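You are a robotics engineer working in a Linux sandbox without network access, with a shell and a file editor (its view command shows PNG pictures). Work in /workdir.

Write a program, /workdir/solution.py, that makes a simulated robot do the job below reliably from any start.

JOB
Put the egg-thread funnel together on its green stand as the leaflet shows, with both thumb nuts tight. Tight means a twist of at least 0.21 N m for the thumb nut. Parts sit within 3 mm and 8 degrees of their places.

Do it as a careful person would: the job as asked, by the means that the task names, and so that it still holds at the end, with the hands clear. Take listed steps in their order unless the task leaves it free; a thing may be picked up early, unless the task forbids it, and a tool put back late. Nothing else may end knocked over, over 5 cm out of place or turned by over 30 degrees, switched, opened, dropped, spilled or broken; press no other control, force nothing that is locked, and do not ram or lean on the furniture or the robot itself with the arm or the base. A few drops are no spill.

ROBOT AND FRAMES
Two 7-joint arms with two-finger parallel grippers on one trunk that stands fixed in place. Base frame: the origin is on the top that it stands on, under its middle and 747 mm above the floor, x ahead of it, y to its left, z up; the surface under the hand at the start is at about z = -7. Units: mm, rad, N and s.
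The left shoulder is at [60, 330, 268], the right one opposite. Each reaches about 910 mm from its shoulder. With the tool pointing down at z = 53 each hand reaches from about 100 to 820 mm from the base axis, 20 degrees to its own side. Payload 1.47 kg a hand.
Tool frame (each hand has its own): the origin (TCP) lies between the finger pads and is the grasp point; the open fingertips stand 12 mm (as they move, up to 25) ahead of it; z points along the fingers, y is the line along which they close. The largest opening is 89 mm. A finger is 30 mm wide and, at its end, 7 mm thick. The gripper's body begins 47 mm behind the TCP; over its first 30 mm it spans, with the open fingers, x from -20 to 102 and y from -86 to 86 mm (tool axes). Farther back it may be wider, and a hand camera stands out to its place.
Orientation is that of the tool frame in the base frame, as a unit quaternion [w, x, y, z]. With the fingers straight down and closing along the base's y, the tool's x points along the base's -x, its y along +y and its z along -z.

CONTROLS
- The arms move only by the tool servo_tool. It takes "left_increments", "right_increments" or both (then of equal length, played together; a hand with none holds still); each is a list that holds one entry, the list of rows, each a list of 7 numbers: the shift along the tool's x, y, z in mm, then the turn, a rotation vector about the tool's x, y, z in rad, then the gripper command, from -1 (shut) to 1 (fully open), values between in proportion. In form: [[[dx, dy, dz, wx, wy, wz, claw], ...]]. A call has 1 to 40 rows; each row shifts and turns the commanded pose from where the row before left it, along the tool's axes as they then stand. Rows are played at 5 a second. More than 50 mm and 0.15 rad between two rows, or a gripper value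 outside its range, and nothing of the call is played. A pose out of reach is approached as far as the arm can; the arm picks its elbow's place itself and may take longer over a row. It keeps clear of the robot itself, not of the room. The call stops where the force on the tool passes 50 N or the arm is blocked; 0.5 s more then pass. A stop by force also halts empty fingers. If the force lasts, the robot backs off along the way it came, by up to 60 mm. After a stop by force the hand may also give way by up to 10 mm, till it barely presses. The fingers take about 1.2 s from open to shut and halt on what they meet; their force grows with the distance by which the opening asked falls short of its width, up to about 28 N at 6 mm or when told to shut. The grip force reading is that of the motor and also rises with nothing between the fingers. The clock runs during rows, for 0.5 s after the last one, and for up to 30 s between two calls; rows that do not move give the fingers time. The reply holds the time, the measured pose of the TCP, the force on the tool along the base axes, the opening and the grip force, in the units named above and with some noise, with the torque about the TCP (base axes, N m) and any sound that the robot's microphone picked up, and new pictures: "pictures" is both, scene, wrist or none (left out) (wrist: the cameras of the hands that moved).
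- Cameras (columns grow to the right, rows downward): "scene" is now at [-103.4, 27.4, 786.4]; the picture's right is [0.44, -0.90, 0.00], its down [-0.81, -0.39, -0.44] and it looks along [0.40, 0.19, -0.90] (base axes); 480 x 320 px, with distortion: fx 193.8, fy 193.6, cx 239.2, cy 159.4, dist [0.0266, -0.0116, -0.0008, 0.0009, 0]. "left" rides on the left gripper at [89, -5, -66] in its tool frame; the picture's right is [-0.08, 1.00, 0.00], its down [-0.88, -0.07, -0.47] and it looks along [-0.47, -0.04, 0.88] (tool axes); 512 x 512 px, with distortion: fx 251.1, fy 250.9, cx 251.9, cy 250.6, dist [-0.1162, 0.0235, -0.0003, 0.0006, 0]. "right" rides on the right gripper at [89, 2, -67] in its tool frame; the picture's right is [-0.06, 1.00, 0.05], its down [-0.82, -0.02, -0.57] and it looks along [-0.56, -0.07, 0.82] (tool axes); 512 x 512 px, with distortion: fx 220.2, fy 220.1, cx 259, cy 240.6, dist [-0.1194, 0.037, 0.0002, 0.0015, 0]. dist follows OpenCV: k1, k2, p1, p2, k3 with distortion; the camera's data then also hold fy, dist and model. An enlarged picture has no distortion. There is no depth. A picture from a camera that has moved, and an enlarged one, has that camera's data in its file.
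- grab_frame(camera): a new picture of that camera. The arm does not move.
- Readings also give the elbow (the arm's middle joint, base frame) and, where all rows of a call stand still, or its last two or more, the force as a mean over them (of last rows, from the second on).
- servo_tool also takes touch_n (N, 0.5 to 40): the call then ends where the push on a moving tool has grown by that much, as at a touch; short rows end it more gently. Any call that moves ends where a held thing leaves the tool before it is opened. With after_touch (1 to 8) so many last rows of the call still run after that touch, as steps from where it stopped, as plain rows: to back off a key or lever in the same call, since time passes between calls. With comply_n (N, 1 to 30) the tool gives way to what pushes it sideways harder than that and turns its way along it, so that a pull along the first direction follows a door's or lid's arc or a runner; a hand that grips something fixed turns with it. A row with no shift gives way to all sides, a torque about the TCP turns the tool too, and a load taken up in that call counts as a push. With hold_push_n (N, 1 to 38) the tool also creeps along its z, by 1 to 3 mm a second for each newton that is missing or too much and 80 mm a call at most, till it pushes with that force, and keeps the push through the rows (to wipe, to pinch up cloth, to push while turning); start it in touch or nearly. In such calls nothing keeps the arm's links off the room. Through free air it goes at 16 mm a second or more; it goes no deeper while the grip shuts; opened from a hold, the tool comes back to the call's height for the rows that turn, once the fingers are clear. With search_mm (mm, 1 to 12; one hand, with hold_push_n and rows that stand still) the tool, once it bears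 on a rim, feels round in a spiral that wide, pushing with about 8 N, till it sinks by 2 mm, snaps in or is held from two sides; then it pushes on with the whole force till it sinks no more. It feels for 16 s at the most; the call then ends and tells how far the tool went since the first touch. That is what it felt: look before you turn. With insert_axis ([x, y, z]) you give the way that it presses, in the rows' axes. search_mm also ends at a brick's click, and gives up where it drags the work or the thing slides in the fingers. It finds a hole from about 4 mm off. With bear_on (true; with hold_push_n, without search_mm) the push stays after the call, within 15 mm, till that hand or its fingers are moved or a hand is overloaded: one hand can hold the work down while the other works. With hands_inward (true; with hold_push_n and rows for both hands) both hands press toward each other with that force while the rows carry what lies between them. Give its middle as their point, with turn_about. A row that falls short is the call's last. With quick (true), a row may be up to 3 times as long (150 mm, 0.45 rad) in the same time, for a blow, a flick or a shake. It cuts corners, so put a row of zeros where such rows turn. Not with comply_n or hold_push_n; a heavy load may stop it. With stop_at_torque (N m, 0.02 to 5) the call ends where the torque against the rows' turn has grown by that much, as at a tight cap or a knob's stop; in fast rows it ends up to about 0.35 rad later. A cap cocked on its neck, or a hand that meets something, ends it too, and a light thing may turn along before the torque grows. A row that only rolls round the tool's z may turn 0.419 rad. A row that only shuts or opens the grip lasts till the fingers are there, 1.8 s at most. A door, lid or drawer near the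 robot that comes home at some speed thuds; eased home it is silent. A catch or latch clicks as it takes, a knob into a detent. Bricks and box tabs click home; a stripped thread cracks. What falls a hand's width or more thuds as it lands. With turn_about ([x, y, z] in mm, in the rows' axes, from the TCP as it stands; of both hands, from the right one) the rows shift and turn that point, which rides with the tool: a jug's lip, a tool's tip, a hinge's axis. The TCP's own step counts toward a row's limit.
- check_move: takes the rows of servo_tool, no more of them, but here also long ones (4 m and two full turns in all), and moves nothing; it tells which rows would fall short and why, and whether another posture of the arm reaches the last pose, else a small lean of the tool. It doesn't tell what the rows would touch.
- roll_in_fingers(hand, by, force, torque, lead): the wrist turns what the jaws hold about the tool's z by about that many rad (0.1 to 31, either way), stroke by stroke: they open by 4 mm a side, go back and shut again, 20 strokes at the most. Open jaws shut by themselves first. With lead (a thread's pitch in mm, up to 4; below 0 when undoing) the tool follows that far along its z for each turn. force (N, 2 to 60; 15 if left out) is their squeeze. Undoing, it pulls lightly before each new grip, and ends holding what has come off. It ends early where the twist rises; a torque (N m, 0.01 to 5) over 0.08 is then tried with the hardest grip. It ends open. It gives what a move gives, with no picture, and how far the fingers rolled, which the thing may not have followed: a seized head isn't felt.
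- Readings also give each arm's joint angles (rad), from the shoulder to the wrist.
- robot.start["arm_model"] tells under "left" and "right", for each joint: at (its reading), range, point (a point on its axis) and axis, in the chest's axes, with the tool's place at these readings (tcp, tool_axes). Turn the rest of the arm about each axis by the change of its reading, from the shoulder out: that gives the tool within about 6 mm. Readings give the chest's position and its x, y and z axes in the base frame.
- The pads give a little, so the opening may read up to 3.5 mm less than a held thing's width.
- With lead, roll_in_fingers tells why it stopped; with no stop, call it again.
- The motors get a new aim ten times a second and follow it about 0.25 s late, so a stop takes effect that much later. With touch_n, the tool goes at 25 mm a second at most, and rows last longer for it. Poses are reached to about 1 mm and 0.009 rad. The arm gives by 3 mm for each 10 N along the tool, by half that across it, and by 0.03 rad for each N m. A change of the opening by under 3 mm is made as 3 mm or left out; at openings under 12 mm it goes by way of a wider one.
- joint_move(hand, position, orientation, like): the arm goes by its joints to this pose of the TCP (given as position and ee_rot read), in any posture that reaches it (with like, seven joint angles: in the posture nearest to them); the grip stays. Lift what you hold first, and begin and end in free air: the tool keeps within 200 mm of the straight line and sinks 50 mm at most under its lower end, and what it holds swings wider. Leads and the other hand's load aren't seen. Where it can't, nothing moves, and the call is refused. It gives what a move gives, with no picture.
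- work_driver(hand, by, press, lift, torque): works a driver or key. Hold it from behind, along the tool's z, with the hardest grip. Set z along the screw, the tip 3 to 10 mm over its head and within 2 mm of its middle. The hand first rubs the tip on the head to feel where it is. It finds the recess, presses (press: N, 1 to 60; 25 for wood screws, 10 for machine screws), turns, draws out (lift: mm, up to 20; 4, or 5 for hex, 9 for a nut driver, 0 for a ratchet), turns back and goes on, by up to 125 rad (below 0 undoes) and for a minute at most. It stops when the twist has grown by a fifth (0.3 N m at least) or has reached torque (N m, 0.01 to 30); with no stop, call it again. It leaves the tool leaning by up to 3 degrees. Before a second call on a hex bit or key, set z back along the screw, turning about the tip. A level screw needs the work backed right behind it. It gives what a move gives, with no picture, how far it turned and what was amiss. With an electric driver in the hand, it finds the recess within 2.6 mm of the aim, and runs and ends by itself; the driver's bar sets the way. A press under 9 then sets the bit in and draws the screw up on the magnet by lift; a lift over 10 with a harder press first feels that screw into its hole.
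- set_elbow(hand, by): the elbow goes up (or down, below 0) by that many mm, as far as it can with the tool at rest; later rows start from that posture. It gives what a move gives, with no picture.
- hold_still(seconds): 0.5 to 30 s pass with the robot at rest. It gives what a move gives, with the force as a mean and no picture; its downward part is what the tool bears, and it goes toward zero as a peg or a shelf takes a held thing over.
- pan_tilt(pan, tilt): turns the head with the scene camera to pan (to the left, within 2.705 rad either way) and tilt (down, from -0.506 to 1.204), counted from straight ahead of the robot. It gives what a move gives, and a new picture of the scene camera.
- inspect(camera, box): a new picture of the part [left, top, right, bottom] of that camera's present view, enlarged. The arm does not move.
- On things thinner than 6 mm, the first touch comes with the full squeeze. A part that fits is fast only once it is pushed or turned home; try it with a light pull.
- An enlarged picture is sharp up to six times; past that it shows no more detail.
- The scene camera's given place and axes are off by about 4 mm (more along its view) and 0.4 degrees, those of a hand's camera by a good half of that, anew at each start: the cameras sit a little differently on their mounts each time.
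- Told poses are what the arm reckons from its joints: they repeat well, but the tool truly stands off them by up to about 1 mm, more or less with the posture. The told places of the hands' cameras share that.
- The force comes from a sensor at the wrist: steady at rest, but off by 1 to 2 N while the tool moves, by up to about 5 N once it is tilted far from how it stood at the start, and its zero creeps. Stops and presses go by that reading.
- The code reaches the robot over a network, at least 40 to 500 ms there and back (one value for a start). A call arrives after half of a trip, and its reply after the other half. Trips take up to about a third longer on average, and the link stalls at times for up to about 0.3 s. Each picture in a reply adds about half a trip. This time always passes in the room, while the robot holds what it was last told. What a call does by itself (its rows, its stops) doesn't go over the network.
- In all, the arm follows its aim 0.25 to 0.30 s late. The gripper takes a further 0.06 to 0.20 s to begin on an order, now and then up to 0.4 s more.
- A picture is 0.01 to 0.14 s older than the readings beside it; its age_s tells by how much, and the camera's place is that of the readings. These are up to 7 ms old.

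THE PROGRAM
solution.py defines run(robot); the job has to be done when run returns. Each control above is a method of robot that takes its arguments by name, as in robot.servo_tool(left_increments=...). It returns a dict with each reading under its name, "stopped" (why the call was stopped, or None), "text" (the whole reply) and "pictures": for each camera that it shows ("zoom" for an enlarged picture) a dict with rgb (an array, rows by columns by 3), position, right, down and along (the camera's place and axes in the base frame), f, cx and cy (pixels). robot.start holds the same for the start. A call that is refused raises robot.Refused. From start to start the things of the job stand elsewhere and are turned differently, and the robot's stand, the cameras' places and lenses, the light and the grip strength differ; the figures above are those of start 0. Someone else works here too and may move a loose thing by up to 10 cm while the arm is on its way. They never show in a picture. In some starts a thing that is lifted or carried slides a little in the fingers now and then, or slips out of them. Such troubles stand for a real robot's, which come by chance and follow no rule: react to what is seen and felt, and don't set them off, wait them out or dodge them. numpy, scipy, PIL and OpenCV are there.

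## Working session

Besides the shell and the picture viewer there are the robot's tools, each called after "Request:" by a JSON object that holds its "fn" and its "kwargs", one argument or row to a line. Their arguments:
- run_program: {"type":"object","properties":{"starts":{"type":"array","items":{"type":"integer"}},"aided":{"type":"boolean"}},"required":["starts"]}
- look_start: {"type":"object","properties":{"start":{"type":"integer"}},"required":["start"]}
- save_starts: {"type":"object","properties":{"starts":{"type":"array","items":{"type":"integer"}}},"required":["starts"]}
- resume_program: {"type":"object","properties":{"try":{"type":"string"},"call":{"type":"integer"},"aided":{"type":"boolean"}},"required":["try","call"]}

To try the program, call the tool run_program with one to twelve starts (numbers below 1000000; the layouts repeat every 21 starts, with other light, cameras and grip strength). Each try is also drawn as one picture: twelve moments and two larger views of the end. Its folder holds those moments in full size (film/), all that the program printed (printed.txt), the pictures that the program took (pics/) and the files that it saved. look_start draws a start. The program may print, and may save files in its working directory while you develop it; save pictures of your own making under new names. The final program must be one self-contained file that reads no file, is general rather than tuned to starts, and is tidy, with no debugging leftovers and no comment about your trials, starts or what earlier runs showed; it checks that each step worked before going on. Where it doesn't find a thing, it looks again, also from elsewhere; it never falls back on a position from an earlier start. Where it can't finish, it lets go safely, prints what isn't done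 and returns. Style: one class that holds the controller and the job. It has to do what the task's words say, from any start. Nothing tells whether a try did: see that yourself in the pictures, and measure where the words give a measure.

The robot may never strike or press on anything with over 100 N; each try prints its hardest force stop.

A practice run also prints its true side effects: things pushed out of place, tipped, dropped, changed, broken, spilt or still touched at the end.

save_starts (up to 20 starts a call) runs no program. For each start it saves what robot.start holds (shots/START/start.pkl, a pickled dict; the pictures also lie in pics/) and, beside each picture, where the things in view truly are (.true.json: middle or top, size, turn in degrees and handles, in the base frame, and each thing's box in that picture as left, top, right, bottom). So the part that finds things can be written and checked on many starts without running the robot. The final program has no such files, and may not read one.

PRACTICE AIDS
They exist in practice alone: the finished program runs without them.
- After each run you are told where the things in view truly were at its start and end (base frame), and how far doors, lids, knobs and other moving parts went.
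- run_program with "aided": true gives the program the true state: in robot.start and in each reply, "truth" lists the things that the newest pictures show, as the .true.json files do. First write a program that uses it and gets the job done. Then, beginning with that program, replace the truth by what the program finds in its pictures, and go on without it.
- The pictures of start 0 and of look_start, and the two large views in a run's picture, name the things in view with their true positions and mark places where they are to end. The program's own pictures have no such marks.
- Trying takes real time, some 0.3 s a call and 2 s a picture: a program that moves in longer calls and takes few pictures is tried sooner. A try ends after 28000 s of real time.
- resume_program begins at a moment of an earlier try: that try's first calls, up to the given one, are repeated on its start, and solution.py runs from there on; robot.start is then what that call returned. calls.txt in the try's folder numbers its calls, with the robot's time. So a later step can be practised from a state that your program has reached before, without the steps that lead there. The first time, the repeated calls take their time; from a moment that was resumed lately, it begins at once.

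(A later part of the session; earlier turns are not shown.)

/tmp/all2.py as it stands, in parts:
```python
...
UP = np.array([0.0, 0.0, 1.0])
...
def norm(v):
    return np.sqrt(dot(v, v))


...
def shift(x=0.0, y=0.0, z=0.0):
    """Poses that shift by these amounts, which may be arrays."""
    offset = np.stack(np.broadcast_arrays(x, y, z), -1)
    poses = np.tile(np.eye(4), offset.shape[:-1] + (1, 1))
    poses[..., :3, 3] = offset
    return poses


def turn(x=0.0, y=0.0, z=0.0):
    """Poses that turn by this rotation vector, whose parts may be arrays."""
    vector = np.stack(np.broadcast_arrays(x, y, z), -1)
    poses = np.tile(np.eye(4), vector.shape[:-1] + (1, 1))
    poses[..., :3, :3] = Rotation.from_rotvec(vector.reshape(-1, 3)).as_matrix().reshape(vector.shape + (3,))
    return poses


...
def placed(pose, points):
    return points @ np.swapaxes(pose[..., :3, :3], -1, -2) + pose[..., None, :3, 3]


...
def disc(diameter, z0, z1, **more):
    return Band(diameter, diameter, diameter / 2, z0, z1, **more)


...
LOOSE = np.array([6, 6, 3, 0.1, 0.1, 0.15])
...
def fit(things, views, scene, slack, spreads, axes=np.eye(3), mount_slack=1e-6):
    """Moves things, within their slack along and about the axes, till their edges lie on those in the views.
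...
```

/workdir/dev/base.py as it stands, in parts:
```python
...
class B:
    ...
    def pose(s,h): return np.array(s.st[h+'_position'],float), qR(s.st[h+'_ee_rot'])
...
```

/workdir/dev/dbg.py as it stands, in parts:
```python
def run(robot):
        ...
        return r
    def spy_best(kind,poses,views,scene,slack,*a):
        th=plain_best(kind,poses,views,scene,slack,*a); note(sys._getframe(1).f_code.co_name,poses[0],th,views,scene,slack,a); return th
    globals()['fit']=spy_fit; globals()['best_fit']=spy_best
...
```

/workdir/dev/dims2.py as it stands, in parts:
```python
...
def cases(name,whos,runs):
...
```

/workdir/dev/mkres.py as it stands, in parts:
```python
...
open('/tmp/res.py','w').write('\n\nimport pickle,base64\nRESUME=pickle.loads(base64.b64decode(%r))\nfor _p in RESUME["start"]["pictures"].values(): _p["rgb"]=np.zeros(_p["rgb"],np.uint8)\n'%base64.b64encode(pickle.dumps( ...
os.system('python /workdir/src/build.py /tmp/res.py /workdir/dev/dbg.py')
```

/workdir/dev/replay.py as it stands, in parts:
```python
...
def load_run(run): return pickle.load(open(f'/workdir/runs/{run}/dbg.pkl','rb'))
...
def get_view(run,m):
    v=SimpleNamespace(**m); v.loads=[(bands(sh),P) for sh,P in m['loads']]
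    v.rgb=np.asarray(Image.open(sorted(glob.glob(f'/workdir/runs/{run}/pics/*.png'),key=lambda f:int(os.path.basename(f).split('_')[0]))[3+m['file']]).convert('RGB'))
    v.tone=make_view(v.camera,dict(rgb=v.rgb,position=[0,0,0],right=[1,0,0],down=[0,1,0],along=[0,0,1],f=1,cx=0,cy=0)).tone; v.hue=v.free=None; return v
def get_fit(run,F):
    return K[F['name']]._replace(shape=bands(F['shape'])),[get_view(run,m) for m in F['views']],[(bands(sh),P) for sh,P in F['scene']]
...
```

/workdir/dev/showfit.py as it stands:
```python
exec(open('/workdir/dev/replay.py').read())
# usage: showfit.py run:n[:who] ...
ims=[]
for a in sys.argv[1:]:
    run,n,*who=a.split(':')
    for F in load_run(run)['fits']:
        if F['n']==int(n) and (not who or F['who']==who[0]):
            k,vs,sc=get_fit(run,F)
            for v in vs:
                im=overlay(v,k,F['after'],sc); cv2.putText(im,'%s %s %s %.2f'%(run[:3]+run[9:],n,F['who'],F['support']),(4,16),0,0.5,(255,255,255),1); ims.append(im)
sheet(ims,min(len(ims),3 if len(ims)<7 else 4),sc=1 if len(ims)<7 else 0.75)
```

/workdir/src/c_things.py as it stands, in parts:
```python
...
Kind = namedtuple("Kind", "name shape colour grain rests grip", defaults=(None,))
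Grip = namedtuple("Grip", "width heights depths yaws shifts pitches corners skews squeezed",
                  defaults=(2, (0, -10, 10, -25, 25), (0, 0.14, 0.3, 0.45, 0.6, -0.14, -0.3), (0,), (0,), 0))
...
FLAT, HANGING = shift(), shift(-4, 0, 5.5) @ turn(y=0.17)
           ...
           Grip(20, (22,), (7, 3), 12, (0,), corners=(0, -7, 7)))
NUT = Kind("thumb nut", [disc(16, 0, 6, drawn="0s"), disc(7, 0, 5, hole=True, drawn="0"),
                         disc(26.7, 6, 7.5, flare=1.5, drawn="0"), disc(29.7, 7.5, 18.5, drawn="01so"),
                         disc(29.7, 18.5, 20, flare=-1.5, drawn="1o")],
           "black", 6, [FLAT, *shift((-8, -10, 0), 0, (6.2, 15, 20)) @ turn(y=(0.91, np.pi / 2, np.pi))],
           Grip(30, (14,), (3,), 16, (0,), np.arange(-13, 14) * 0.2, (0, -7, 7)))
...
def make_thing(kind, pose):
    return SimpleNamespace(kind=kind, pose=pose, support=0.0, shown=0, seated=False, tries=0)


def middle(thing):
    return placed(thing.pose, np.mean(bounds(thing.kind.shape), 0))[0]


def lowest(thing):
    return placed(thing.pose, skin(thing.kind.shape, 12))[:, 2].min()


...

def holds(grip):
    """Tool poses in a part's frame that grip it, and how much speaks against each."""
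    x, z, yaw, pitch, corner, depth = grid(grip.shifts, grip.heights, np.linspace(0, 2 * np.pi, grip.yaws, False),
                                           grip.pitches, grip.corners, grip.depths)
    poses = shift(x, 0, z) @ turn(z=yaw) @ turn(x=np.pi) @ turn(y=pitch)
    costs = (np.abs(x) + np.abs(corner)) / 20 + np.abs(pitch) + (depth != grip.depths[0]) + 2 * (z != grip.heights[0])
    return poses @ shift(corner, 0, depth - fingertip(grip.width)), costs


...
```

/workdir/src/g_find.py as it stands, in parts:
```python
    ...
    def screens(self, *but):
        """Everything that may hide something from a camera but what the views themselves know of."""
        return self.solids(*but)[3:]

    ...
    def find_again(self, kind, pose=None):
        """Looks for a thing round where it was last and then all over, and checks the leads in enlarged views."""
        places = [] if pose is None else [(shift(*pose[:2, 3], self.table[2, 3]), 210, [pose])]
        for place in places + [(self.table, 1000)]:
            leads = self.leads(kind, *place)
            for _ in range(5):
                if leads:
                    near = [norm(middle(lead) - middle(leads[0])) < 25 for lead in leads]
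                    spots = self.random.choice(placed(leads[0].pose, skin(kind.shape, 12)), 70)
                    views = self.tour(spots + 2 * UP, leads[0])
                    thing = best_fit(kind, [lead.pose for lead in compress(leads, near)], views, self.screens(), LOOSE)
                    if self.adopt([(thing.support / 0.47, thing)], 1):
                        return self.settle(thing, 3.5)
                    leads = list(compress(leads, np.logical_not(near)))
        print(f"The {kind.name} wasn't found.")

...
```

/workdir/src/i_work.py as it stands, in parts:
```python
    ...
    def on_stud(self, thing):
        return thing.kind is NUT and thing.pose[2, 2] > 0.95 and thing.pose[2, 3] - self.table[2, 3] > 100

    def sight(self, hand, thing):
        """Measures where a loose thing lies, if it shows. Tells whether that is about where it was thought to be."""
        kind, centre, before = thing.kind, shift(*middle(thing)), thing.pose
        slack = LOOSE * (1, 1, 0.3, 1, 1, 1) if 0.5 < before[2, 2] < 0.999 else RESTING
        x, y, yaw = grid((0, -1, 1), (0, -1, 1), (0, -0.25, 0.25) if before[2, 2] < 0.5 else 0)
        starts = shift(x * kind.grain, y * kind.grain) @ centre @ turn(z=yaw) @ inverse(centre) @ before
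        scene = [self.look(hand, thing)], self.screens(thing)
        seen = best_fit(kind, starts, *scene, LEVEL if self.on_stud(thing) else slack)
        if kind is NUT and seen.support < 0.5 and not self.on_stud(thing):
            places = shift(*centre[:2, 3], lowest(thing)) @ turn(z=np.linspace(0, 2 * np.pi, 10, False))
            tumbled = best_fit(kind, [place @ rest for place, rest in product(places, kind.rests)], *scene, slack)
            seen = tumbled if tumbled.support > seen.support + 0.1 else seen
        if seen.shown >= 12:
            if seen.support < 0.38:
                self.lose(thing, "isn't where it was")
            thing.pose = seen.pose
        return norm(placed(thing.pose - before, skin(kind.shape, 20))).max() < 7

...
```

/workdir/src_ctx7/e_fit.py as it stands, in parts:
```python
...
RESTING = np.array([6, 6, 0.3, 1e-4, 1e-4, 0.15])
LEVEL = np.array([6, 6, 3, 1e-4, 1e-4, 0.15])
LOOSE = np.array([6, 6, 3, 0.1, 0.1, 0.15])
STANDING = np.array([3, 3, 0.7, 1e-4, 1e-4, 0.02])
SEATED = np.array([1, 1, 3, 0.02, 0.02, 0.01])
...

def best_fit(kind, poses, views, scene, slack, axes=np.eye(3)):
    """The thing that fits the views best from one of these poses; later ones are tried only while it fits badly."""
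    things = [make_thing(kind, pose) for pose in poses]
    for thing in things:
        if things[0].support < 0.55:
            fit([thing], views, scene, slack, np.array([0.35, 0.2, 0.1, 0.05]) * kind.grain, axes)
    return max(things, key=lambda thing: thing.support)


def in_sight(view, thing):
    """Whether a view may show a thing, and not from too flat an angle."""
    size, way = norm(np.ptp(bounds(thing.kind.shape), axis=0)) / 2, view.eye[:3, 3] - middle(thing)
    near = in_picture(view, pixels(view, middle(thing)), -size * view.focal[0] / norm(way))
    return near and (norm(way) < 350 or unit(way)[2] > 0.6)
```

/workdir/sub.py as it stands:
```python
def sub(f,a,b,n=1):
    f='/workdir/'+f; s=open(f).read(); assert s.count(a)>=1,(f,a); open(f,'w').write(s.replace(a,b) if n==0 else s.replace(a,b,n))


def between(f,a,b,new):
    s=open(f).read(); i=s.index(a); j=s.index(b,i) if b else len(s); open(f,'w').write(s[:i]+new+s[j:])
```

```bash
cd /workdir && export OMP_NUM_THREADS=1 OPENBLAS_NUM_THREADS=1 && python dev/showfit.py 038_start11:372:find_again 038_start11:522:find_again 038_start11:530 038_start11:546 038_start11:412 038_start11:601:find_again 038_start11:676:find_again 038_start11:745:find_again && python -c "
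import cv2; im=cv2.imread('/tmp/a.png'); cv2.imwrite('/tmp/a.png',cv2.resize(im,None,fx=0.8,fy=0.8,interpolation=cv2.INTER_AREA)); print(im.shape)"; cat src/d_sight.py
```

```text
(1536, 1536, 3)
# Pictures

def camera_pose(picture):
    pose = shift(*picture["position"])
    pose[:3, :3] = Rotation.from_matrix(np.c_[picture["right"], picture["down"], picture["along"]]).as_matrix()
    return pose


def make_view(camera, picture, robot_balls=None, loads=()):
    """A picture in logarithmic colours, with its camera's data and the robot and its loads as they stood."""
    rgb = np.asarray(picture["rgb"], np.float32)
    return SimpleNamespace(camera=camera, eye=camera_pose(picture), balls=robot_balls, loads=list(loads),
                           focal=np.array([picture["f"], picture.get("fy", picture["f"])]),
                           middle=np.array([picture["cx"], picture["cy"]]),
                           lens=np.array(picture.get("dist", np.zeros(5)), float), size=np.array(rgb.shape[1::-1]),
                           tone=cv2.GaussianBlur(np.log(rgb + 15), (0, 0), 0.8), hue=None, free=None)


def pixels(view, points):
    """Where points fall in a view; those behind the camera or far to its side fall outside."""
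    seen = local(view.eye, points)
    x, y = (seen[..., i] / np.maximum(seen[..., 2], 1e-3) for i in (0, 1))
    k1, k2, p1, p2, _ = view.lens
    square = np.minimum(x * x + y * y, 3.5)
    gain = 1 + k1 * square + k2 * square ** 2 + 2 * p1 * y + 2 * p2 * x
    return np.stack([x * gain + p2 * square, y * gain + p1 * square], -1) * view.focal + view.middle


def in_picture(view, uv, margin=3):
    return np.all((uv > margin) & (uv < view.size - 1 - margin), -1)


def sample(image, uv):
    uv = np.clip(uv, -9, 999).astype(np.float32)
    return cv2.remap(image, uv[..., 0], uv[..., 1], cv2.INTER_LINEAR, borderMode=cv2.BORDER_REPLICATE)


def behind_balls(eye, points, balls, margin=0.0):
    """Which of the points the balls hide from the eye."""
    centres = balls[:, :3] - eye
    along = unit(points - eye) @ centres.T
    return np.any((along > 0) & (along < norm(points - eye)[:, None])
                  & (dot(centres, centres) - along ** 2 < (balls[:, 3] + margin) ** 2), 1)


def sight_lines(view, step):
    """Directions through the middles of a view's blocks of step x step pixels."""
    v, u = np.meshgrid(*(np.arange((step - 1) / 2, n, step) for n in view.size[::-1]), indexing="ij")
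    matrix = np.array([[view.focal[0], 0, view.middle[0]], [0, view.focal[1], view.middle[1]], [0, 0, 1]])
    flat = cv2.undistortPoints(np.stack([u, v], -1).reshape(-1, 1, 2), matrix, view.lens).reshape(u.shape + (2,))
    return unit(np.dstack([flat, np.ones(u.shape)])) @ view.eye[:3, :3].T


# Finding things by colour

def read_colours(view, table):
    """Gives a view its hues, counted from the table's, and marks the pixels that the robot leaves free."""
    lines, eye = sight_lines(view, 4), view.eye[:3, 3]
    free = ~behind_balls(eye, eye + 3000 * lines.reshape(-1, 3), view.balls, 2).reshape(lines.shape[:2])
    ground = local(table, eye + lines * ((table[2, 3] - eye[2]) / np.minimum(lines[..., 2:], -1e-3)))
    view.hue = view.tone @ np.float32([[1 / 3, 1, -0.5], [1 / 3, 0, 1], [1 / 3, -1, -0.5]])
    blocks = cv2.resize(view.hue, free.shape[::-1], interpolation=cv2.INTER_AREA)
    top = blocks[free & (distance(TABLE.shape, ground) < 1)]
    view.free = cv2.resize(np.float32(free * (len(top) > 200)), view.size, interpolation=cv2.INTER_NEAREST)
    if len(top) > 200:
        usual = np.median(top[top[:, 1] <= np.median(top[:, 1])], 0)
        for _ in range(5):
            usual = np.average(top, 0, np.exp(-np.sum(((top - usual) / (0.4, 0.15, 0.08)) ** 2, 1)) + 1e-9)
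        view.hue -= np.float32(usual)


def cover(views, shape, pose):
    """Takes the pixels that a known solid fills out of the search."""
    for view in views:
        for band in shape:
            uv = pixels(view, placed(pose, skin([band._replace(hole=False)], 20)))
            if in_picture(view, uv, -50).any():
                outline = cv2.convexHull(np.int32(np.clip(uv, -5000, 5000).round()))
                cv2.polylines(cv2.fillConvexPoly(view.free, outline, 0), [outline], True, 0, 2)


def colour_layer(colour, views, points):
    """How much of a colour the views show at a sheet of points, on average."""
    total, weight = np.zeros((2,) + points.shape[:2], np.float32)
    low, high = np.float32(COLOURS[colour])
    for view in views:
        excess = (view.hue - np.clip(view.hue, low, high)) / np.float32([0.25, 0.1, 0.05])
        uv = pixels(view, points)
        share = sample(view.free, uv) * in_picture(view, uv)
        total += share * sample(np.exp(-dot(excess, excess)), uv)
        weight += share
    return (total + 0.02) / (weight + 0.1)


def footprint(shape, rest, grain, count=70):
    """Points on top of a resting shape, close to its outline, and as many just outside it."""
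    cell, shape = grain / 3, [band for band in shape if band.drawn]
    corners = placed(rest, skin(shape, grain))
    low, high = corners.min(0) - [2 * grain, 2 * grain, 0], corners.max(0) + [2 * grain, 2 * grain, 0]
    axes = [np.linspace(a, b, int((b - a) / cell) + 2) for a, b in zip(low, high)]
    points = np.stack(np.meshgrid(*axes, indexing="ij"), -1)
    solid = distance(shape, local(rest, points), holes=True) < cell / 4
    covered, top = solid.any(2), np.max(solid * (points[..., 2] - low[2]), 2) + low[2]
    outline = ndimage.binary_fill_holes(covered)
    nearest = ndimage.distance_transform_edt(~covered, return_indices=True)[1]
    points = np.dstack([points[:, :, 0, :2], top[tuple(nearest)]])
    depth, away = ndimage.distance_transform_edt(outline), ndimage.distance_transform_edt(~outline)
    pick = np.random.default_rng(0).choice
    return pick(points[covered & (depth <= 5)], count), pick(points[(away > 1) & (away <= 5)], count)


def search(kind, rest, views, area, reach, count):
    """The likeliest poses of a resting thing by its colour in all views, within reach along an area's x and y."""
    cell = kind.grain / 3
    points = np.vstack(footprint(kind.shape, rest, kind.grain))
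    signs = np.repeat([2, -2], len(points) // 2) / len(points)
    heights = np.round(points[:, 2] / kind.grain) * kind.grain
    radius = norm(points[:, :2]).max()
    pad = int(radius / cell) + 2
    rows, columns = (2 * np.array(reach) / cell).astype(int) + 1
    corner = area @ shift(-reach[0], -reach[1])
    x, y = np.meshgrid(cell * np.arange(-pad, rows + pad), cell * np.arange(-pad, columns + pad), indexing="ij")
    layers = {z: colour_layer(kind.colour, views, placed(corner, np.dstack([x, y, 0 * x + z]))) for z in set(heights)}
    best, best_yaw = np.full((rows, columns), -1, np.float32), np.zeros((rows, columns))
    for yaw in np.arange(0, 2 * np.pi, kind.grain / radius):
        score = np.zeros((rows, columns), np.float32)
        offsets = np.round(placed(turn(z=yaw), points)[:, :2] / cell).astype(int) + pad
        for (i, j), z, sign in zip(offsets, heights, signs):
            score += np.float32(sign) * layers[z][i:i + rows, j:j + columns]
        best_yaw[score > best] = yaw
        best = np.maximum(best, score)
    peaks = np.argwhere((best == ndimage.maximum_filter(best, 7)) & (best > 0.1))
    peaks = sorted(map(tuple, peaks), key=lambda peak: -best[peak])[:count]
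    return [(best[i, j], corner @ shift(cell * i, cell * j) @ turn(z=best_yaw[i, j]) @ rest) for i, j in peaks]
```

View /tmp/a.png

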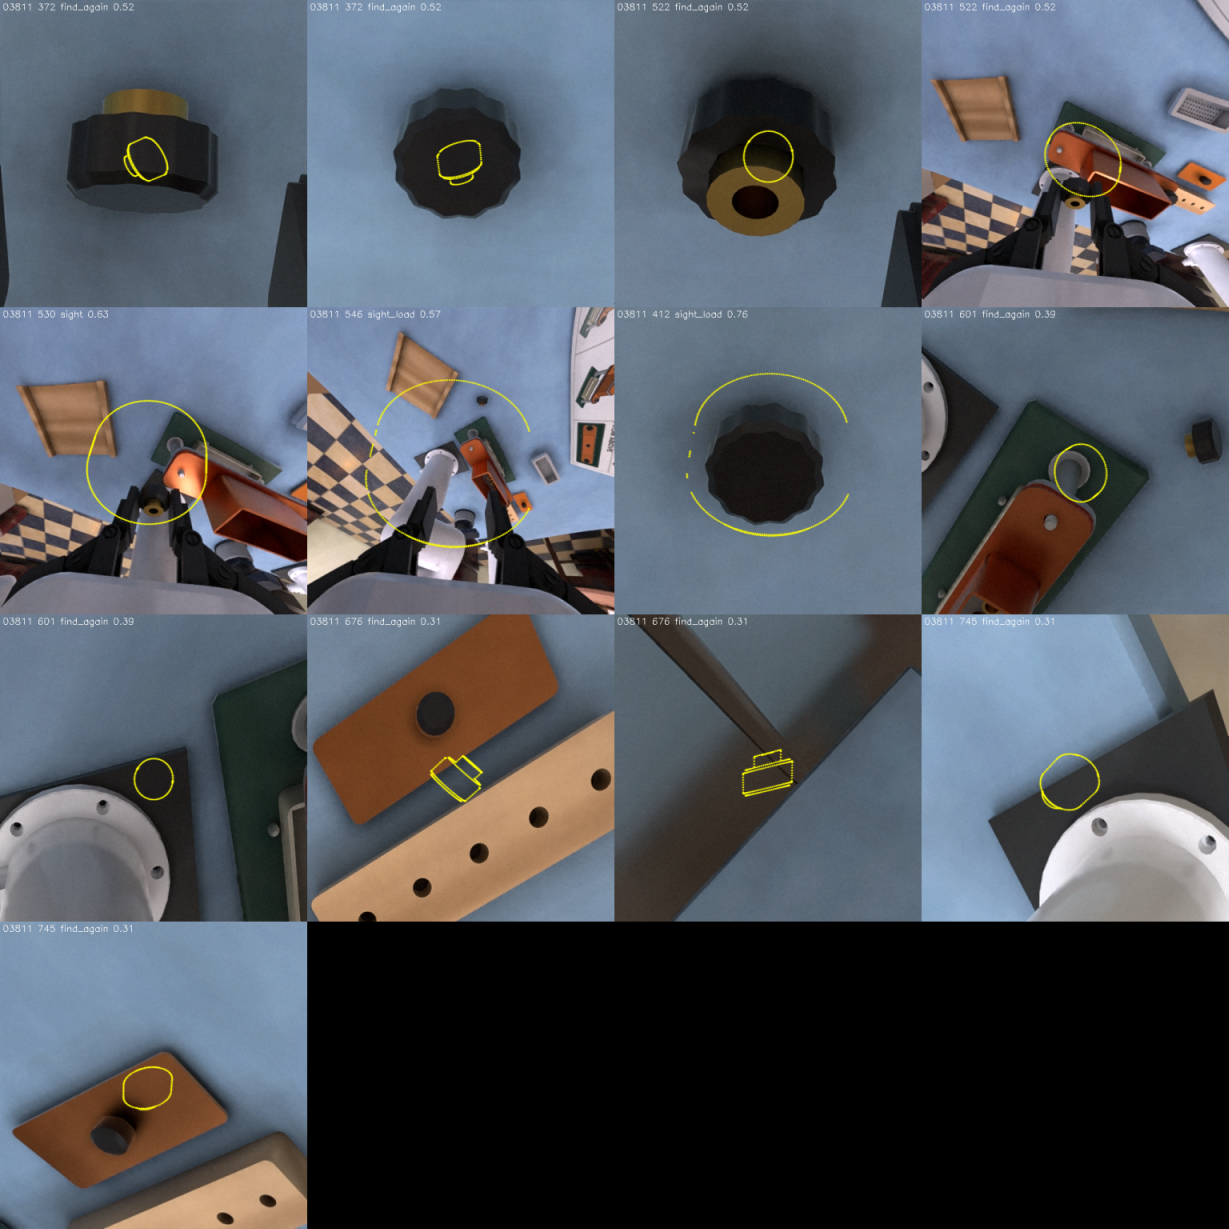

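```bash
cd /workdir && export OMP_NUM_THREADS=1 OPENBLAS_NUM_THREADS=1 && python - <<'E'
from sub import sub
sub('dev/replay.py',"[3+m['file']]","[len(glob.glob(f'/workdir/runs/{run}/pics/000_*.png'))+m['file']]")
E
ls runs/038_start11/pics | head -4; ls runs/034_start11/pics | head -7 | tr '\n' ' '; python dev/showfit.py 038_start11:372:find_again 038_start11:522:find_again 038_start11:530 038_start11:546 038_start11:601:find_again 038_start11:676:find_again 038_start11:745:find_again && python -c "
import cv2; im=cv2.imread('/tmp/a.png'); cv2.imwrite('/tmp/a.png',cv2.resize(im,None,fx=0.8,fy=0.8,interpolation=cv2.INTER_AREA)); print(im.shape)"
```

```text
396_scene.json
396_scene.png
399_left.json
399_left.png
000_left.json 000_left.png 000_right.json 000_right.png 000_scene.json 000_scene.png 006_scene.json (1152, 1536, 3)
```

View /tmp/a.png

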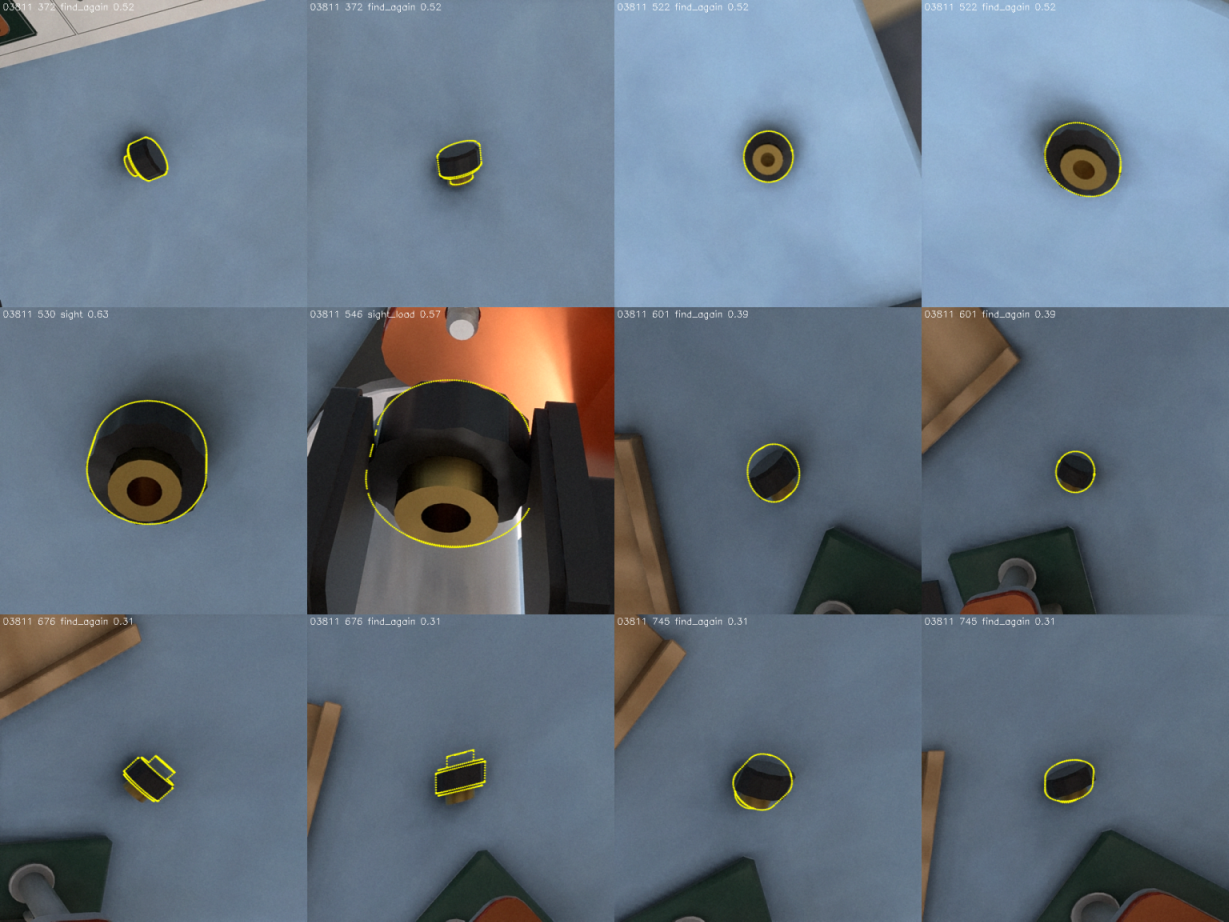

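```bash
cd /workdir && export OMP_NUM_THREADS=1 OPENBLAS_NUM_THREADS=1 && cat > /tmp/a.py <<'E'
exec(open('/workdir/dev/replay.py').read())
for f in sorted(glob.glob('/workdir/runs/03[04578]*/dbg.pkl')):
    run=f.split('/')[-2]; D=load_run(run); last=-9
    for x in D['fits']:
        if x['name']=='thumb nut' and x['who'] in('sight','find_again'):
            if x['who']=='sight' and x['n']-last<=2: continue
            last=x['n']
            k,vs,sc=get_fit(run,x); th=make_thing(NUT,x['before'])
            if not vs: continue
            tr=[t for t in (vs[-1].truth or []) if t['name']=='thumb nut' and norm(middle(th)-t['centre'])<15]
            if x['who']=='sight' and th.pose[2,3]>90: continue
            c=shift(*placed(th.pose,13*UP)[0]); res=[]; t0=time.time()
            for rest in NUT.rests:
                yaws=turn(z=np.linspace(0,2*np.pi,12 if abs(rest[2,2])<0.9 else 1,False))
                if x['who']=='sight':
                    r=shift(*-placed(rest,13*UP)[0,:2])@rest; starts=shift(*c[:2,3],lowest(th))@yaws@r; slack=LOOSE*(1,1,.3,1,1,1)
                else:
                    r=rest.copy(); r[:3,3]=0; starts=c@yaws@r@shift(z=-13); slack=LOOSE
                ts=[make_thing(NUT,p) for p in starts]
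                for t in ts: fit([t],vs,sc,slack,np.array([0.35,0.2,0.1,0.05])*6)
                b=max(ts,key=lambda t:(t.support-.3)*t.shown); res.append(((b.support-.3)*b.shown,b.support,np.degrees(np.arccos(np.clip(b.pose[2,2],-1,1)))))
            print(run,x['n'],x['who'][:5],'true',tr[0]['tilt'] if tr else None,' | '.join('%s%4.0f %.2f %3.0f'%('*' if r is max(res) else ' ',*r) for r in res),'%.1fs'%(time.time()-t0))
E
python /tmp/a.py
```

```text
030_start1 96 sight true 0   -15 0.25   5 |   -13 0.27  48 | *  -8 0.28  81 |   -78 0.18 171 1.0s
030_start1 110 sight true 0 *  21 0.38   3 |    17 0.36  41 |    20 0.36  75 |   -85 0.17 166 1.0s
034_start1 387 sight true 0 *  90 0.63   2 |    83 0.61  41 |    73 0.51  66 |    30 0.35 177 0.9s
034_start1 408 sight true 0 *  76 0.58   3 |    66 0.54  46 |    60 0.47  77 |     3 0.31 170 0.9s
034_start1 463 sight true 0 *  64 0.54   4 |    56 0.51  44 |    60 0.46  83 |    15 0.32 177 0.9s
034_start11 323 sight true 0 *  98 0.64   1 |    95 0.65  46 |    60 0.49  86 |    16 0.33 171 0.9s
034_start11 338 sight true 0 *  66 0.55   5 |    48 0.48  49 |    53 0.45  80 |    52 0.38 179 0.9s
034_start11 393 sight true 0 *  87 0.62   1 |    76 0.58  42 |    70 0.49  79 |    22 0.33 169 0.8s
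034_start13 332 sight true 0 *  93 0.65   3 |    89 0.63  43 |    84 0.52  83 |    47 0.37 170 0.8s
034_start13 348 find_ true 0 *  71 0.60   2 |    57 0.54  46 |    24 0.37  67 |    29 0.36 178 1.0s
034_start13 352 sight true 0 *  96 0.60   2 |    71 0.56  56 |    68 0.51  94 |    -4 0.29 169 1.0s
034_start13 362 sight true 0 *  84 0.61   3 |    79 0.59  50 |    69 0.48  67 |    51 0.38 177 0.9s
034_start13 418 sight true 0 * 105 0.63   2 |    75 0.58  52 |    66 0.51  93 |    -0 0.30 175 1.0s
034_start13 438 sight true 0 *  93 0.65   2 |    90 0.63  48 |    74 0.51  71 |    70 0.41 174 0.9s
034_start14 331 sight true 0 *  86 0.62   2 |    77 0.55  49 |    64 0.47  84 |    21 0.33 177 0.9s
034_start14 494 find_ true 0 *  66 0.55   1 |    65 0.54  48 |    50 0.46  64 |    20 0.33 172 1.3s
034_start14 520 find_ true 0 *  65 0.57   1 |    54 0.52  46 |    34 0.42  80 |    19 0.34 178 1.2s
034_start14 557 find_ true 0 *  79 0.60   2 |    53 0.50  48 |    33 0.41  68 |    18 0.33 172 1.2s
034_start16 363 sight true 0 *  86 0.62   1 |    78 0.59  48 |    76 0.51  82 |    38 0.36 172 0.9s
034_start16 429 sight true 0 * 121 0.68   2 |    53 0.50  53 |    87 0.57  98 |    53 0.39 170 0.9s
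034_start16 448 sight true 0 *  73 0.57   3 |    66 0.51  41 |    62 0.46  82 |    29 0.34 178 0.9s
034_start3 404 sight true 0 * 114 0.68   1 |    88 0.63  48 |    78 0.56  88 |    16 0.33 171 0.9s
034_start3 422 sight true 0 *  90 0.63   0 |    78 0.58  46 |    59 0.47  76 |    18 0.33 172 0.9s
034_start3 522 sight true 0 * 116 0.70   2 |    92 0.64  47 |    71 0.53  86 |    40 0.36 172 1.0s
034_start3 538 sight true 0 *  86 0.62   3 |    80 0.60  41 |    67 0.48  84 |    24 0.34 174 0.9s
035_start14 363 find_ true 0 *  66 0.60   2 |    56 0.55  51 |    27 0.40  70 |    16 0.33 176 1.1s
035_start14 390 sight true 0 *  93 0.64   2 |    88 0.60  44 |    56 0.46  69 |    34 0.35 177 0.9s
035_start14 410 sight true 0 *  85 0.61   0 |    68 0.55  48 |    58 0.46  64 |   -12 0.28 167 0.9s
035_start14 443 find_ true 0 *  63 0.59   2 |    53 0.54  48 |    27 0.40  82 |     3 0.31 173 1.2s
035_start14 471 find_ true 0 *  63 0.57   1 |    56 0.54  50 |    21 0.38  77 |     3 0.31 172 1.1s
035_start14 495 sight true 0 *  84 0.61   1 |    74 0.57  51 |    59 0.47  77 |    -7 0.29 167 0.9s
035_start14 511 find_ true 0 *  64 0.59   1 |    46 0.51  52 |    25 0.39  84 |    50 0.41 177 1.0s
035_start14 515 sight true 0 *  71 0.56   1 |    62 0.53  51 |    63 0.47  84 |     6 0.31 171 0.9s
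037_start14 450 sight true 0 *  96 0.66   2 |    91 0.61  44 |    57 0.46  69 |    35 0.36 177 0.9s
038_start11 372 find_ true 52    -3 0.29   1 | *  63 0.51  51 |    21 0.38  86 |   -41 0.19 175 0.9s
038_start11 376 sight true 52    57 0.51  12 | * 162 0.69  51 |   120 0.59  84 |   -36 0.25 177 0.9s
038_start11 396 sight true 0 *  84 0.61   3 |    73 0.57  42 |    72 0.50  77 |     8 0.31 170 1.0s
038_start11 494 sight true 0 *  82 0.60   3 |    81 0.58  43 |    68 0.49  75 |    69 0.41 177 0.9s
038_start11 522 find_ true None *  57 0.52   8 |    44 0.47  50 |     3 0.31  84 |   -13 0.28 173 1.1s
038_start11 530 sight true None *  87 0.62   3 |    82 0.53  47 |    49 0.43  78 |    42 0.36 175 1.0s
038_start11 601 find_ true 80    17 0.38   4 |    80 0.55  79 | *  96 0.59  82 |   -16 0.26 177 1.0s
038_start11 606 find_ true None    11 0.47   2 | *  23 0.48  41 |    10 0.40  87 |    12 0.35 177 1.3s
038_start11 610 find_ true None   -40 0.11   2 | * -27 0.21  45 |   -32 0.20  84 |   -87 0.10 177 1.0s
038_start11 615 find_ true None   -17 0.17   0 | *   8 0.33  54 |   -24 0.22  83 |   -73 0.14 174 1.3s
038_start11 619 find_ true None * -17 0.22   3 |   -19 0.21  52 |   -39 0.16  84 |   -72 0.13 178 1.1s
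038_start11 676 find_ true 80    -4 0.28   5 |     7 0.33  56 | *  38 0.39  87 |   -30 0.22 172 0.9s
038_start11 681 find_ true None   -34 0.05   0 |   -35 0.12  51 | * -21 0.24  91 |   -90 0.06 179 0.9s
038_start11 686 find_ true None   -53 0.07   0 |   -45 0.16  49 | *  -4 0.29  90 |  -114 0.07 178 0.9s
038_start11 691 find_ true None * -57 0.06   1 |   -60 0.05  53 |   -58 0.13  92 |  -135 0.05 174 1.0s
038_start11 696 find_ true None   -35 0.13   2 |   -28 0.22  51 | * -27 0.21  88 |   -91 0.10 176 0.9s
038_start11 745 find_ true 80    -2 0.29   1 |    25 0.38  71 | *  79 0.55  80 |   -33 0.22 174 0.9s
038_start11 750 find_ true None   -45 0.11   2 |   -39 0.14  53 | *  -9 0.28  84 |  -112 0.09 179 1.1s
038_start11 755 find_ true None   -23 0.13   4 | * -16 0.21  52 |   -40 0.22  79 |   -91 0.06 172 1.0s
038_start11 762 find_ true None   -44 0.10   1 | * -35 0.21  50 |   -49 0.17  76 |   -91 0.13 178 1.2s
038_start11 766 find_ true None * -21 0.19   3 |   -22 0.19  53 |   -33 0.18  88 |   -77 0.12 178 1.0s
```

```bash
cd /workdir && export OMP_NUM_THREADS=1 OPENBLAS_NUM_THREADS=1 && cat > /tmp/b.py <<'E'
exec(open('/workdir/dev/replay.py').read())
run='038_start11'; cases=[]
for x in load_run(run)['fits']:
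    if x['who'] in('sight','find_again') and x['n'] in(372,376,378,522,530,532,601,676,745,396,494):
        k,vs,sc=get_fit(run,x); P=x['after']
        if x['n'] in(522,530,532,676): P=P@shift(z=13)@turn(y=np.pi)@shift(z=-13)
        if x['n'] in(601,745): P=None
        cases.append([x['n'],P,vs,sc])
P80=[c[1] for c in cases if c[0]==676][0]
for c in cases:
    if c[1] is None: c[1]=P80
def shape(hub=18,hh=6,hole=8,ch=1.5,D=29.7,ct=1.5,dr='0'):
    return [disc(hub,0,hh,drawn='0s'),disc(hole,0,5,hole=True,drawn='0'),disc(D-2*ch,hh,hh+ch,flare=ch,drawn=dr),disc(D,hh+ch,20-ct,drawn='01so'),disc(D,20-ct,20,flare=-ct,drawn='1o')]
def score(keep=False,**p):
    out=[]
    for c in cases:
        t=make_thing(NUT._replace(shape=shape(**p)),c[1])
        for _ in range(1+keep): fit([t],c[2],c[3],LOOSE,np.array([0.35,0.2,0.1,0.05])*6)
        out.append(t.support)
        if keep: c[1]=t.pose
    return np.array(out)
print([c[0] for c in cases]); print(score(True))
for p in [dict(hub=h) for h in(16,17,17.5,18.5)]+[dict(hh=h) for h in(5,7,8)]+[dict(hole=h) for h in(7,7.5,8.5)]+[dict(ch=h) for h in(0.1,0.8,2.2)]+[dict(D=29),dict(D=29.4),dict(ct=2),dict(ct=2.5),dict(dr='0o'),dict(hh=7,ch=.1,dr='0o')]:
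    s=score(**p); print(p,s,'%.3f'%s.mean())
E
python /tmp/b.py
```

```text
[372, 376, 378, 396, 494, 522, 530, 532, 601, 676, 745]
[0.5  0.69 0.65 0.61 0.58 0.51 0.59 0.61 0.59 0.39 0.54]
{'hub': 16} [0.52 0.71 0.67 0.61 0.58 0.33 0.43 0.51 0.59 0.39 0.55] 0.535
{'hub': 17} [0.51 0.73 0.68 0.61 0.58 0.38 0.57 0.61 0.61 0.4  0.56] 0.568
{'hub': 17.5} [0.51 0.72 0.67 0.61 0.58 0.46 0.61 0.64 0.6  0.39 0.56] 0.577
{'hub': 18.5} [0.49 0.66 0.61 0.61 0.58 0.49 0.53 0.54 0.57 0.38 0.52] 0.544
{'hh': 5} [0.49 0.68 0.62 0.6  0.58 0.52 0.61 0.62 0.53 0.36 0.51] 0.557
{'hh': 7} [0.47 0.62 0.58 0.61 0.6  0.49 0.55 0.54 0.53 0.46 0.49] 0.541
{'hh': 8} [0.41 0.58 0.55 0.6  0.58 0.48 0.52 0.48 0.46 0.34 0.44] 0.495
{'hole': 7} [0.5  0.69 0.65 0.61 0.58 0.44 0.54 0.55 0.59 0.38 0.54] 0.553
{'hole': 7.5} [0.5  0.69 0.65 0.61 0.58 0.47 0.55 0.57 0.59 0.38 0.54] 0.558
{'hole': 8.5} [0.5  0.69 0.65 0.61 0.58 0.52 0.61 0.63 0.59 0.39 0.54] 0.574
{'ch': 0.1} [0.47 0.72 0.66 0.55 0.59 0.7  0.74 0.69 0.61 0.4  0.57] 0.608
{'ch': 0.8} [0.5  0.76 0.71 0.61 0.58 0.71 0.64 0.64 0.61 0.39 0.57] 0.611
{'ch': 2.2} [0.47 0.59 0.57 0.62 0.6  0.49 0.58 0.57 0.55 0.39 0.48] 0.536
{'D': 29} [0.45 0.64 0.59 0.59 0.58 0.49 0.55 0.55 0.55 0.39 0.5 ] 0.534
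{'D': 29.4} [0.49 0.66 0.61 0.61 0.58 0.49 0.58 0.59 0.58 0.39 0.53] 0.555
{'ct': 2} [0.49 0.7  0.65 0.62 0.59 0.51 0.58 0.61 0.57 0.37 0.55] 0.566
{'ct': 2.5} [0.48 0.7  0.65 0.61 0.59 0.5  0.57 0.6  0.56 0.38 0.55] 0.563
{'dr': '0o'} [0.5  0.69 0.65 0.61 0.58 0.71 0.75 0.75 0.59 0.39 0.54] 0.614
{'hh': 7, 'ch': 0.1, 'dr': '0o'} [0.51 0.79 0.79 0.61 0.58 0.72 0.76 0.76 0.64 0.51 0.6 ] 0.660
```

```bash
cd /workdir && export OMP_NUM_THREADS=1 OPENBLAS_NUM_THREADS=1 && python - <<'E'
s=open('/tmp/b.py').read()
a=s.index('def shape'); b=s.index('def score')
s=s[:a]+'''def shape(hub=18,hh=7,hole=8.3,D=29.7,ct=1.5,top='1o'):
    return [disc(hub,0,hh,drawn='0s'),disc(hole,0,5,hole=True,drawn='0'),disc(D,hh,20-ct,drawn='01so'),disc(D,20-ct,20,flare=-ct,drawn=top)]
'''+s[b:s.index('for p in [')]+'''for p in [{}]+[dict(hub=h) for h in(17.5,18.5)]+[dict(hh=h) for h in(6.5,7.5)]+[dict(D=29.4),dict(D=30),dict(ct=1),dict(ct=2),dict(ct=2.5),dict(top='1'),dict(top='1',ct=2)]:
    s=score(**p); print(p,s,'%.3f'%s.mean())
'''
open('/tmp/b.py','w').write(s)
E
python /tmp/b.py
```

```text
[372, 376, 378, 396, 494, 522, 530, 532, 601, 676, 745]
[0.52 0.78 0.77 0.6  0.58 0.73 0.79 0.79 0.64 0.46 0.59]
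{} [0.52 0.78 0.77 0.6  0.58 0.73 0.79 0.79 0.64 0.46 0.59] 0.657
{'hub': 17.5} [0.52 0.8  0.78 0.6  0.58 0.64 0.76 0.78 0.65 0.46 0.6 ] 0.653
{'hub': 18.5} [0.5  0.74 0.74 0.6  0.58 0.7  0.71 0.72 0.61 0.45 0.56] 0.628
{'hh': 6.5} [0.5  0.76 0.73 0.59 0.58 0.73 0.78 0.77 0.63 0.43 0.58] 0.645
{'hh': 7.5} [0.49 0.74 0.73 0.61 0.57 0.73 0.77 0.77 0.6  0.48 0.57] 0.643
{'D': 29.4} [0.52 0.75 0.74 0.6  0.58 0.71 0.76 0.77 0.63 0.47 0.58] 0.646
{'D': 30} [0.5  0.8  0.79 0.6  0.58 0.71 0.78 0.79 0.63 0.44 0.58] 0.653
{'ct': 1} [0.48 0.74 0.7  0.6  0.58 0.73 0.78 0.78 0.63 0.48 0.58] 0.644
{'ct': 2} [0.52 0.78 0.79 0.61 0.57 0.73 0.78 0.79 0.61 0.47 0.6 ] 0.659
{'ct': 2.5} [0.51 0.78 0.78 0.61 0.58 0.73 0.77 0.78 0.61 0.48 0.6 ] 0.657
{'top': '1'} [0.49 0.73 0.75 0.53 0.56 0.73 0.79 0.79 0.59 0.48 0.56] 0.637
{'top': '1', 'ct': 2} [0.49 0.74 0.78 0.49 0.6  0.73 0.78 0.79 0.59 0.5  0.57] 0.641
```

```bash
cd /workdir && export OMP_NUM_THREADS=1 OPENBLAS_NUM_THREADS=1 && python - <<'E'
from sub import sub, between
between('src/c_things.py','NUT = Kind','           Grip(30','''NUT = Kind("thumb nut", [disc(17.8, 0, 7, drawn="0s"), disc(8.3, 0, 5, hole=True, drawn="0"),
                         disc(29.8, 7, 18, drawn="01so"), disc(29.8, 18, 20, flare=-2, drawn="1o")],
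           "black", 6, [FLAT, *shift((-10, -13, 0), 0, (7.2, 15, 20)) @ turn(y=(0.9, 1.5, np.pi))],
''')
sub('src/c_things.py','''def holds(grip):''','''def tumbles(nut, ground):
    """Poses of a nut on each of its faces and turned every way, with its knob where it is and above the ground."""
    place = shift(*placed(nut.pose, 13 * UP)[0, :2], max(lowest(nut), ground))
    return [pose for rest in NUT.rests
            for pose in place @ turn(z=np.linspace(0, 2 * np.pi, 12 if abs(rest[2, 2]) < 0.9 else 1, False)) @ rest]


def holds(grip):''')
between('src/e_fit.py','def best_fit','def in_sight','''def evidence(thing):
    """How much the edges that were found, less those that weren't, speak for a fitted thing."""
    return (thing.support - 0.3) * thing.shown


def best_fit(kind, poses, views, scene, slack, axes=np.eye(3), enough=0.55):
    """The thing that fits the views best from one of these poses, unless the first has support enough."""
    things = [make_thing(kind, pose) for pose in poses]
    for thing in things:
        if things[0].support < enough:
            fit([thing], views, scene, slack, np.array([0.35, 0.2, 0.1, 0.05]) * kind.grain, axes)
    return max(things, key=lambda thing: max(evidence(thing), 0) + thing.support)


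''')
between('src/i_work.py','        if kind is NUT and seen.support < 0.5','        if seen.shown >= 12','''        if kind is NUT and not self.on_stud(thing):
            tumbled = best_fit(kind, tumbles(seen, self.table[2, 3]), *scene, TIPPING, enough=1)
            seen = tumbled if tumbled.support > 0.55 and evidence(tumbled) > 1.4 * evidence(seen) else seen
''')
sub('src/i_work.py','slack = LOOSE * (1, 1, 0.3, 1, 1, 1) if 0.5 < before[2, 2] < 0.999 else RESTING','slack = LEVEL if self.on_stud(thing) else TIPPING if (0.5, -2)[kind is NUT] < before[2, 2] < 0.999 else RESTING')
sub('src/i_work.py','LEVEL if self.on_stud(thing) else slack)','slack)')
sub('src/e_fit.py','STANDING =','TIPPING = np.array([6, 6, 1, 0.1, 0.1, 0.15])\nSTANDING =')
sub('src/g_find.py','''                    thing = best_fit(kind, [lead.pose for lead in compress(leads, near)], views, self.screens(), LOOSE)
''','''                    thing = best_fit(kind, [lead.pose for lead in compress(leads, near)], views, self.screens(), LOOSE)
                    if kind is NUT:
                        starts = [thing.pose] + tumbles(thing, self.table[2, 3])
                        thing = best_fit(kind, starts, views, self.screens(), LOOSE, enough=1)
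''')
sub('dev/dbg.py','''    def spy_best(kind,poses,views,scene,slack,*a):
        th=plain_best(kind,poses,views,scene,slack,*a);''','''    def spy_best(kind,poses,views,scene,slack,*a,**k):
        th=plain_best(kind,poses,views,scene,slack,*a,**k);''')
E
cat > /tmp/a.py <<'E'
exec(open('/workdir/dev/replay.py').read())
for f in sorted(glob.glob('/workdir/runs/03[04578]*/dbg.pkl')):
    run=f.split('/')[-2]; D=load_run(run); g=list(D['states'].values())[-1]['table'][2,3]; out=[]
    for x in D['fits']:
        if x['name']=='thumb nut' and x['who'] in('sight','find_again'):
            k,vs,sc=get_fit(run,x); th=make_thing(NUT,x['before'])
            if not vs or x['who']=='sight' and th.pose[2,3]>90: continue
            tr=[t for t in (vs[-1].truth or []) if t['name']=='thumb nut' and norm(middle(th)-t['centre'])<15]
            seen=best_fit(NUT,[x['after']],vs,sc,x['slack'])
            b=best_fit(NUT,tumbles(seen,g)+[seen.pose]*(x['who']!='sight'),vs,sc,TIPPING if x['who']=='sight' else LOOSE,enough=1)
            tl=lambda t:np.degrees(np.arccos(np.clip(t.pose[2,2],-1,1)))
            if x['who']=='sight' and tr and tr[0]['tilt']==0: out.append('%.2f/%.2f'%(seen.support,evidence(b)/evidence(seen)))
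            else: print(run,x['n'],x['who'][:5],'true',tr[0]['tilt'] if tr else None,'seen %.0f %.2f %.0f'%(evidence(seen),seen.support,tl(seen)),'| best %.0f %.2f %.0f'%(evidence(b),b.support,tl(b)),middle(b)-tr[0]['centre'] if tr else '')
    print(run,*out)
E
python /tmp/a.py
```

```text
030_start1 0.21/-2.42 0.33/7.18 0.40/1.26 0.27/-3.38
034_start1 0.60/1.14 0.64/1.03 0.59/1.02 0.64/1.05 0.54/0.99 0.63/1.02
034_start11 0.61/1.09 0.75/1.01 0.53/1.07 0.63/1.01 0.61/1.04 0.64/1.04
034_start13 334 sight true None seen -54 0.07 0 | best -52 0.08 87 
034_start13 348 find_ true 0 seen 75 0.62 2 | best 79 0.64 1 [-1.48 -1.06 -2.25]
034_start13 0.65/1.02 0.56/1.09 0.60/1.10 0.65/1.08 0.61/1.02 0.77/1.01 0.64/1.05 0.65/1.08
034_start14 494 find_ true 0 seen 74 0.57 4 | best 75 0.58 2 [-0.72  1.35  3.72]
034_start14 520 find_ true 0 seen 71 0.57 1 | best 72 0.58 1 [-0.83 -0.71  2.6 ]
034_start14 557 find_ true 0 seen 84 0.62 3 | best 86 0.63 3 [-0.02  0.15  3.52]
034_start14 0.62/0.99 0.66/0.98
034_start16 0.61/1.03 0.64/1.05 0.68/1.00 0.81/1.02 0.59/0.94 0.65/1.03
034_start3 0.64/1.09 0.75/1.00 0.63/1.01 0.64/1.06 0.66/1.05 0.77/1.01 0.62/1.02 0.66/1.10
035_start14 363 find_ true 0 seen 71 0.61 2 | best 71 0.61 2 [0.37 0.19 0.5 ]
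035_start14 443 find_ true 0 seen 72 0.61 2 | best 71 0.61 2 [0.85 0.32 0.16]
035_start14 471 find_ true 0 seen 66 0.59 2 | best 65 0.58 2 [ 0.37 -0.81  2.09]
035_start14 511 find_ true 0 seen 63 0.59 2 | best 63 0.59 2 [0.89 0.22 2.13]
035_start14 0.65/1.00 0.66/1.02 0.60/1.04 0.65/1.02 0.61/1.02 0.62/1.01 0.56/1.02 0.60/1.07
037_start14 0.65/1.01 0.66/0.99
038_start11 372 find_ true 52 seen 55 0.52 51 | best 55 0.52 51 [ 0.23 -0.53 -0.5 ]
038_start11 376 sight true 52 seen 177 0.79 52 | best 178 0.80 52 [-0.22  0.98  0.95]
038_start11 378 sight true 52 seen 183 0.80 52 | best 183 0.80 52 [-0.61  1.13  0.91]
038_start11 522 find_ true None seen 51 0.52 9 | best 184 0.70 180 
038_start11 530 sight true None seen 90 0.63 4 | best 235 0.78 179 
038_start11 532 sight true None seen 80 0.60 7 | best 231 0.80 180 
038_start11 601 find_ true 80 seen 16 0.38 7 | best 88 0.61 80 [ 0.56  0.56 -0.62]
038_start11 606 find_ true None seen 13 0.51 5 | best 19 0.70 52 
038_start11 610 find_ true None seen -20 0.20 5 | best -14 0.24 46 
038_start11 615 find_ true None seen -4 0.27 55 | best 0 0.30 72 
038_start11 619 find_ true None seen -17 0.22 3 | best -15 0.24 48 
038_start11 676 find_ true 80 seen 8 0.32 95 | best 56 0.47 85 [ 1.3  -0.32 -0.27]
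038_start11 681 find_ true None seen -7 0.27 90 | best -7 0.28 90 
038_start11 686 find_ true None seen -46 0.19 90 | best -32 0.23 89 
038_start11 691 find_ true None seen -54 0.07 1 | best -65 0.14 79 
038_start11 696 find_ true None seen -38 0.14 72 | best -16 0.25 59 
038_start11 745 find_ true 80 seen 7 0.33 58 | best 82 0.61 80 [1.57 0.17 0.01]
038_start11 750 find_ true None seen -65 0.09 58 | best -26 0.22 85 
038_start11 755 find_ true None seen -24 0.22 71 | best -8 0.28 81 
038_start11 762 find_ true None seen -46 0.15 71 | best -30 0.20 50 
038_start11 766 find_ true None seen -20 0.20 5 | best -33 0.22 91 
038_start11 0.61/1.03 0.63/1.01 0.60/1.01 0.64/1.00
```

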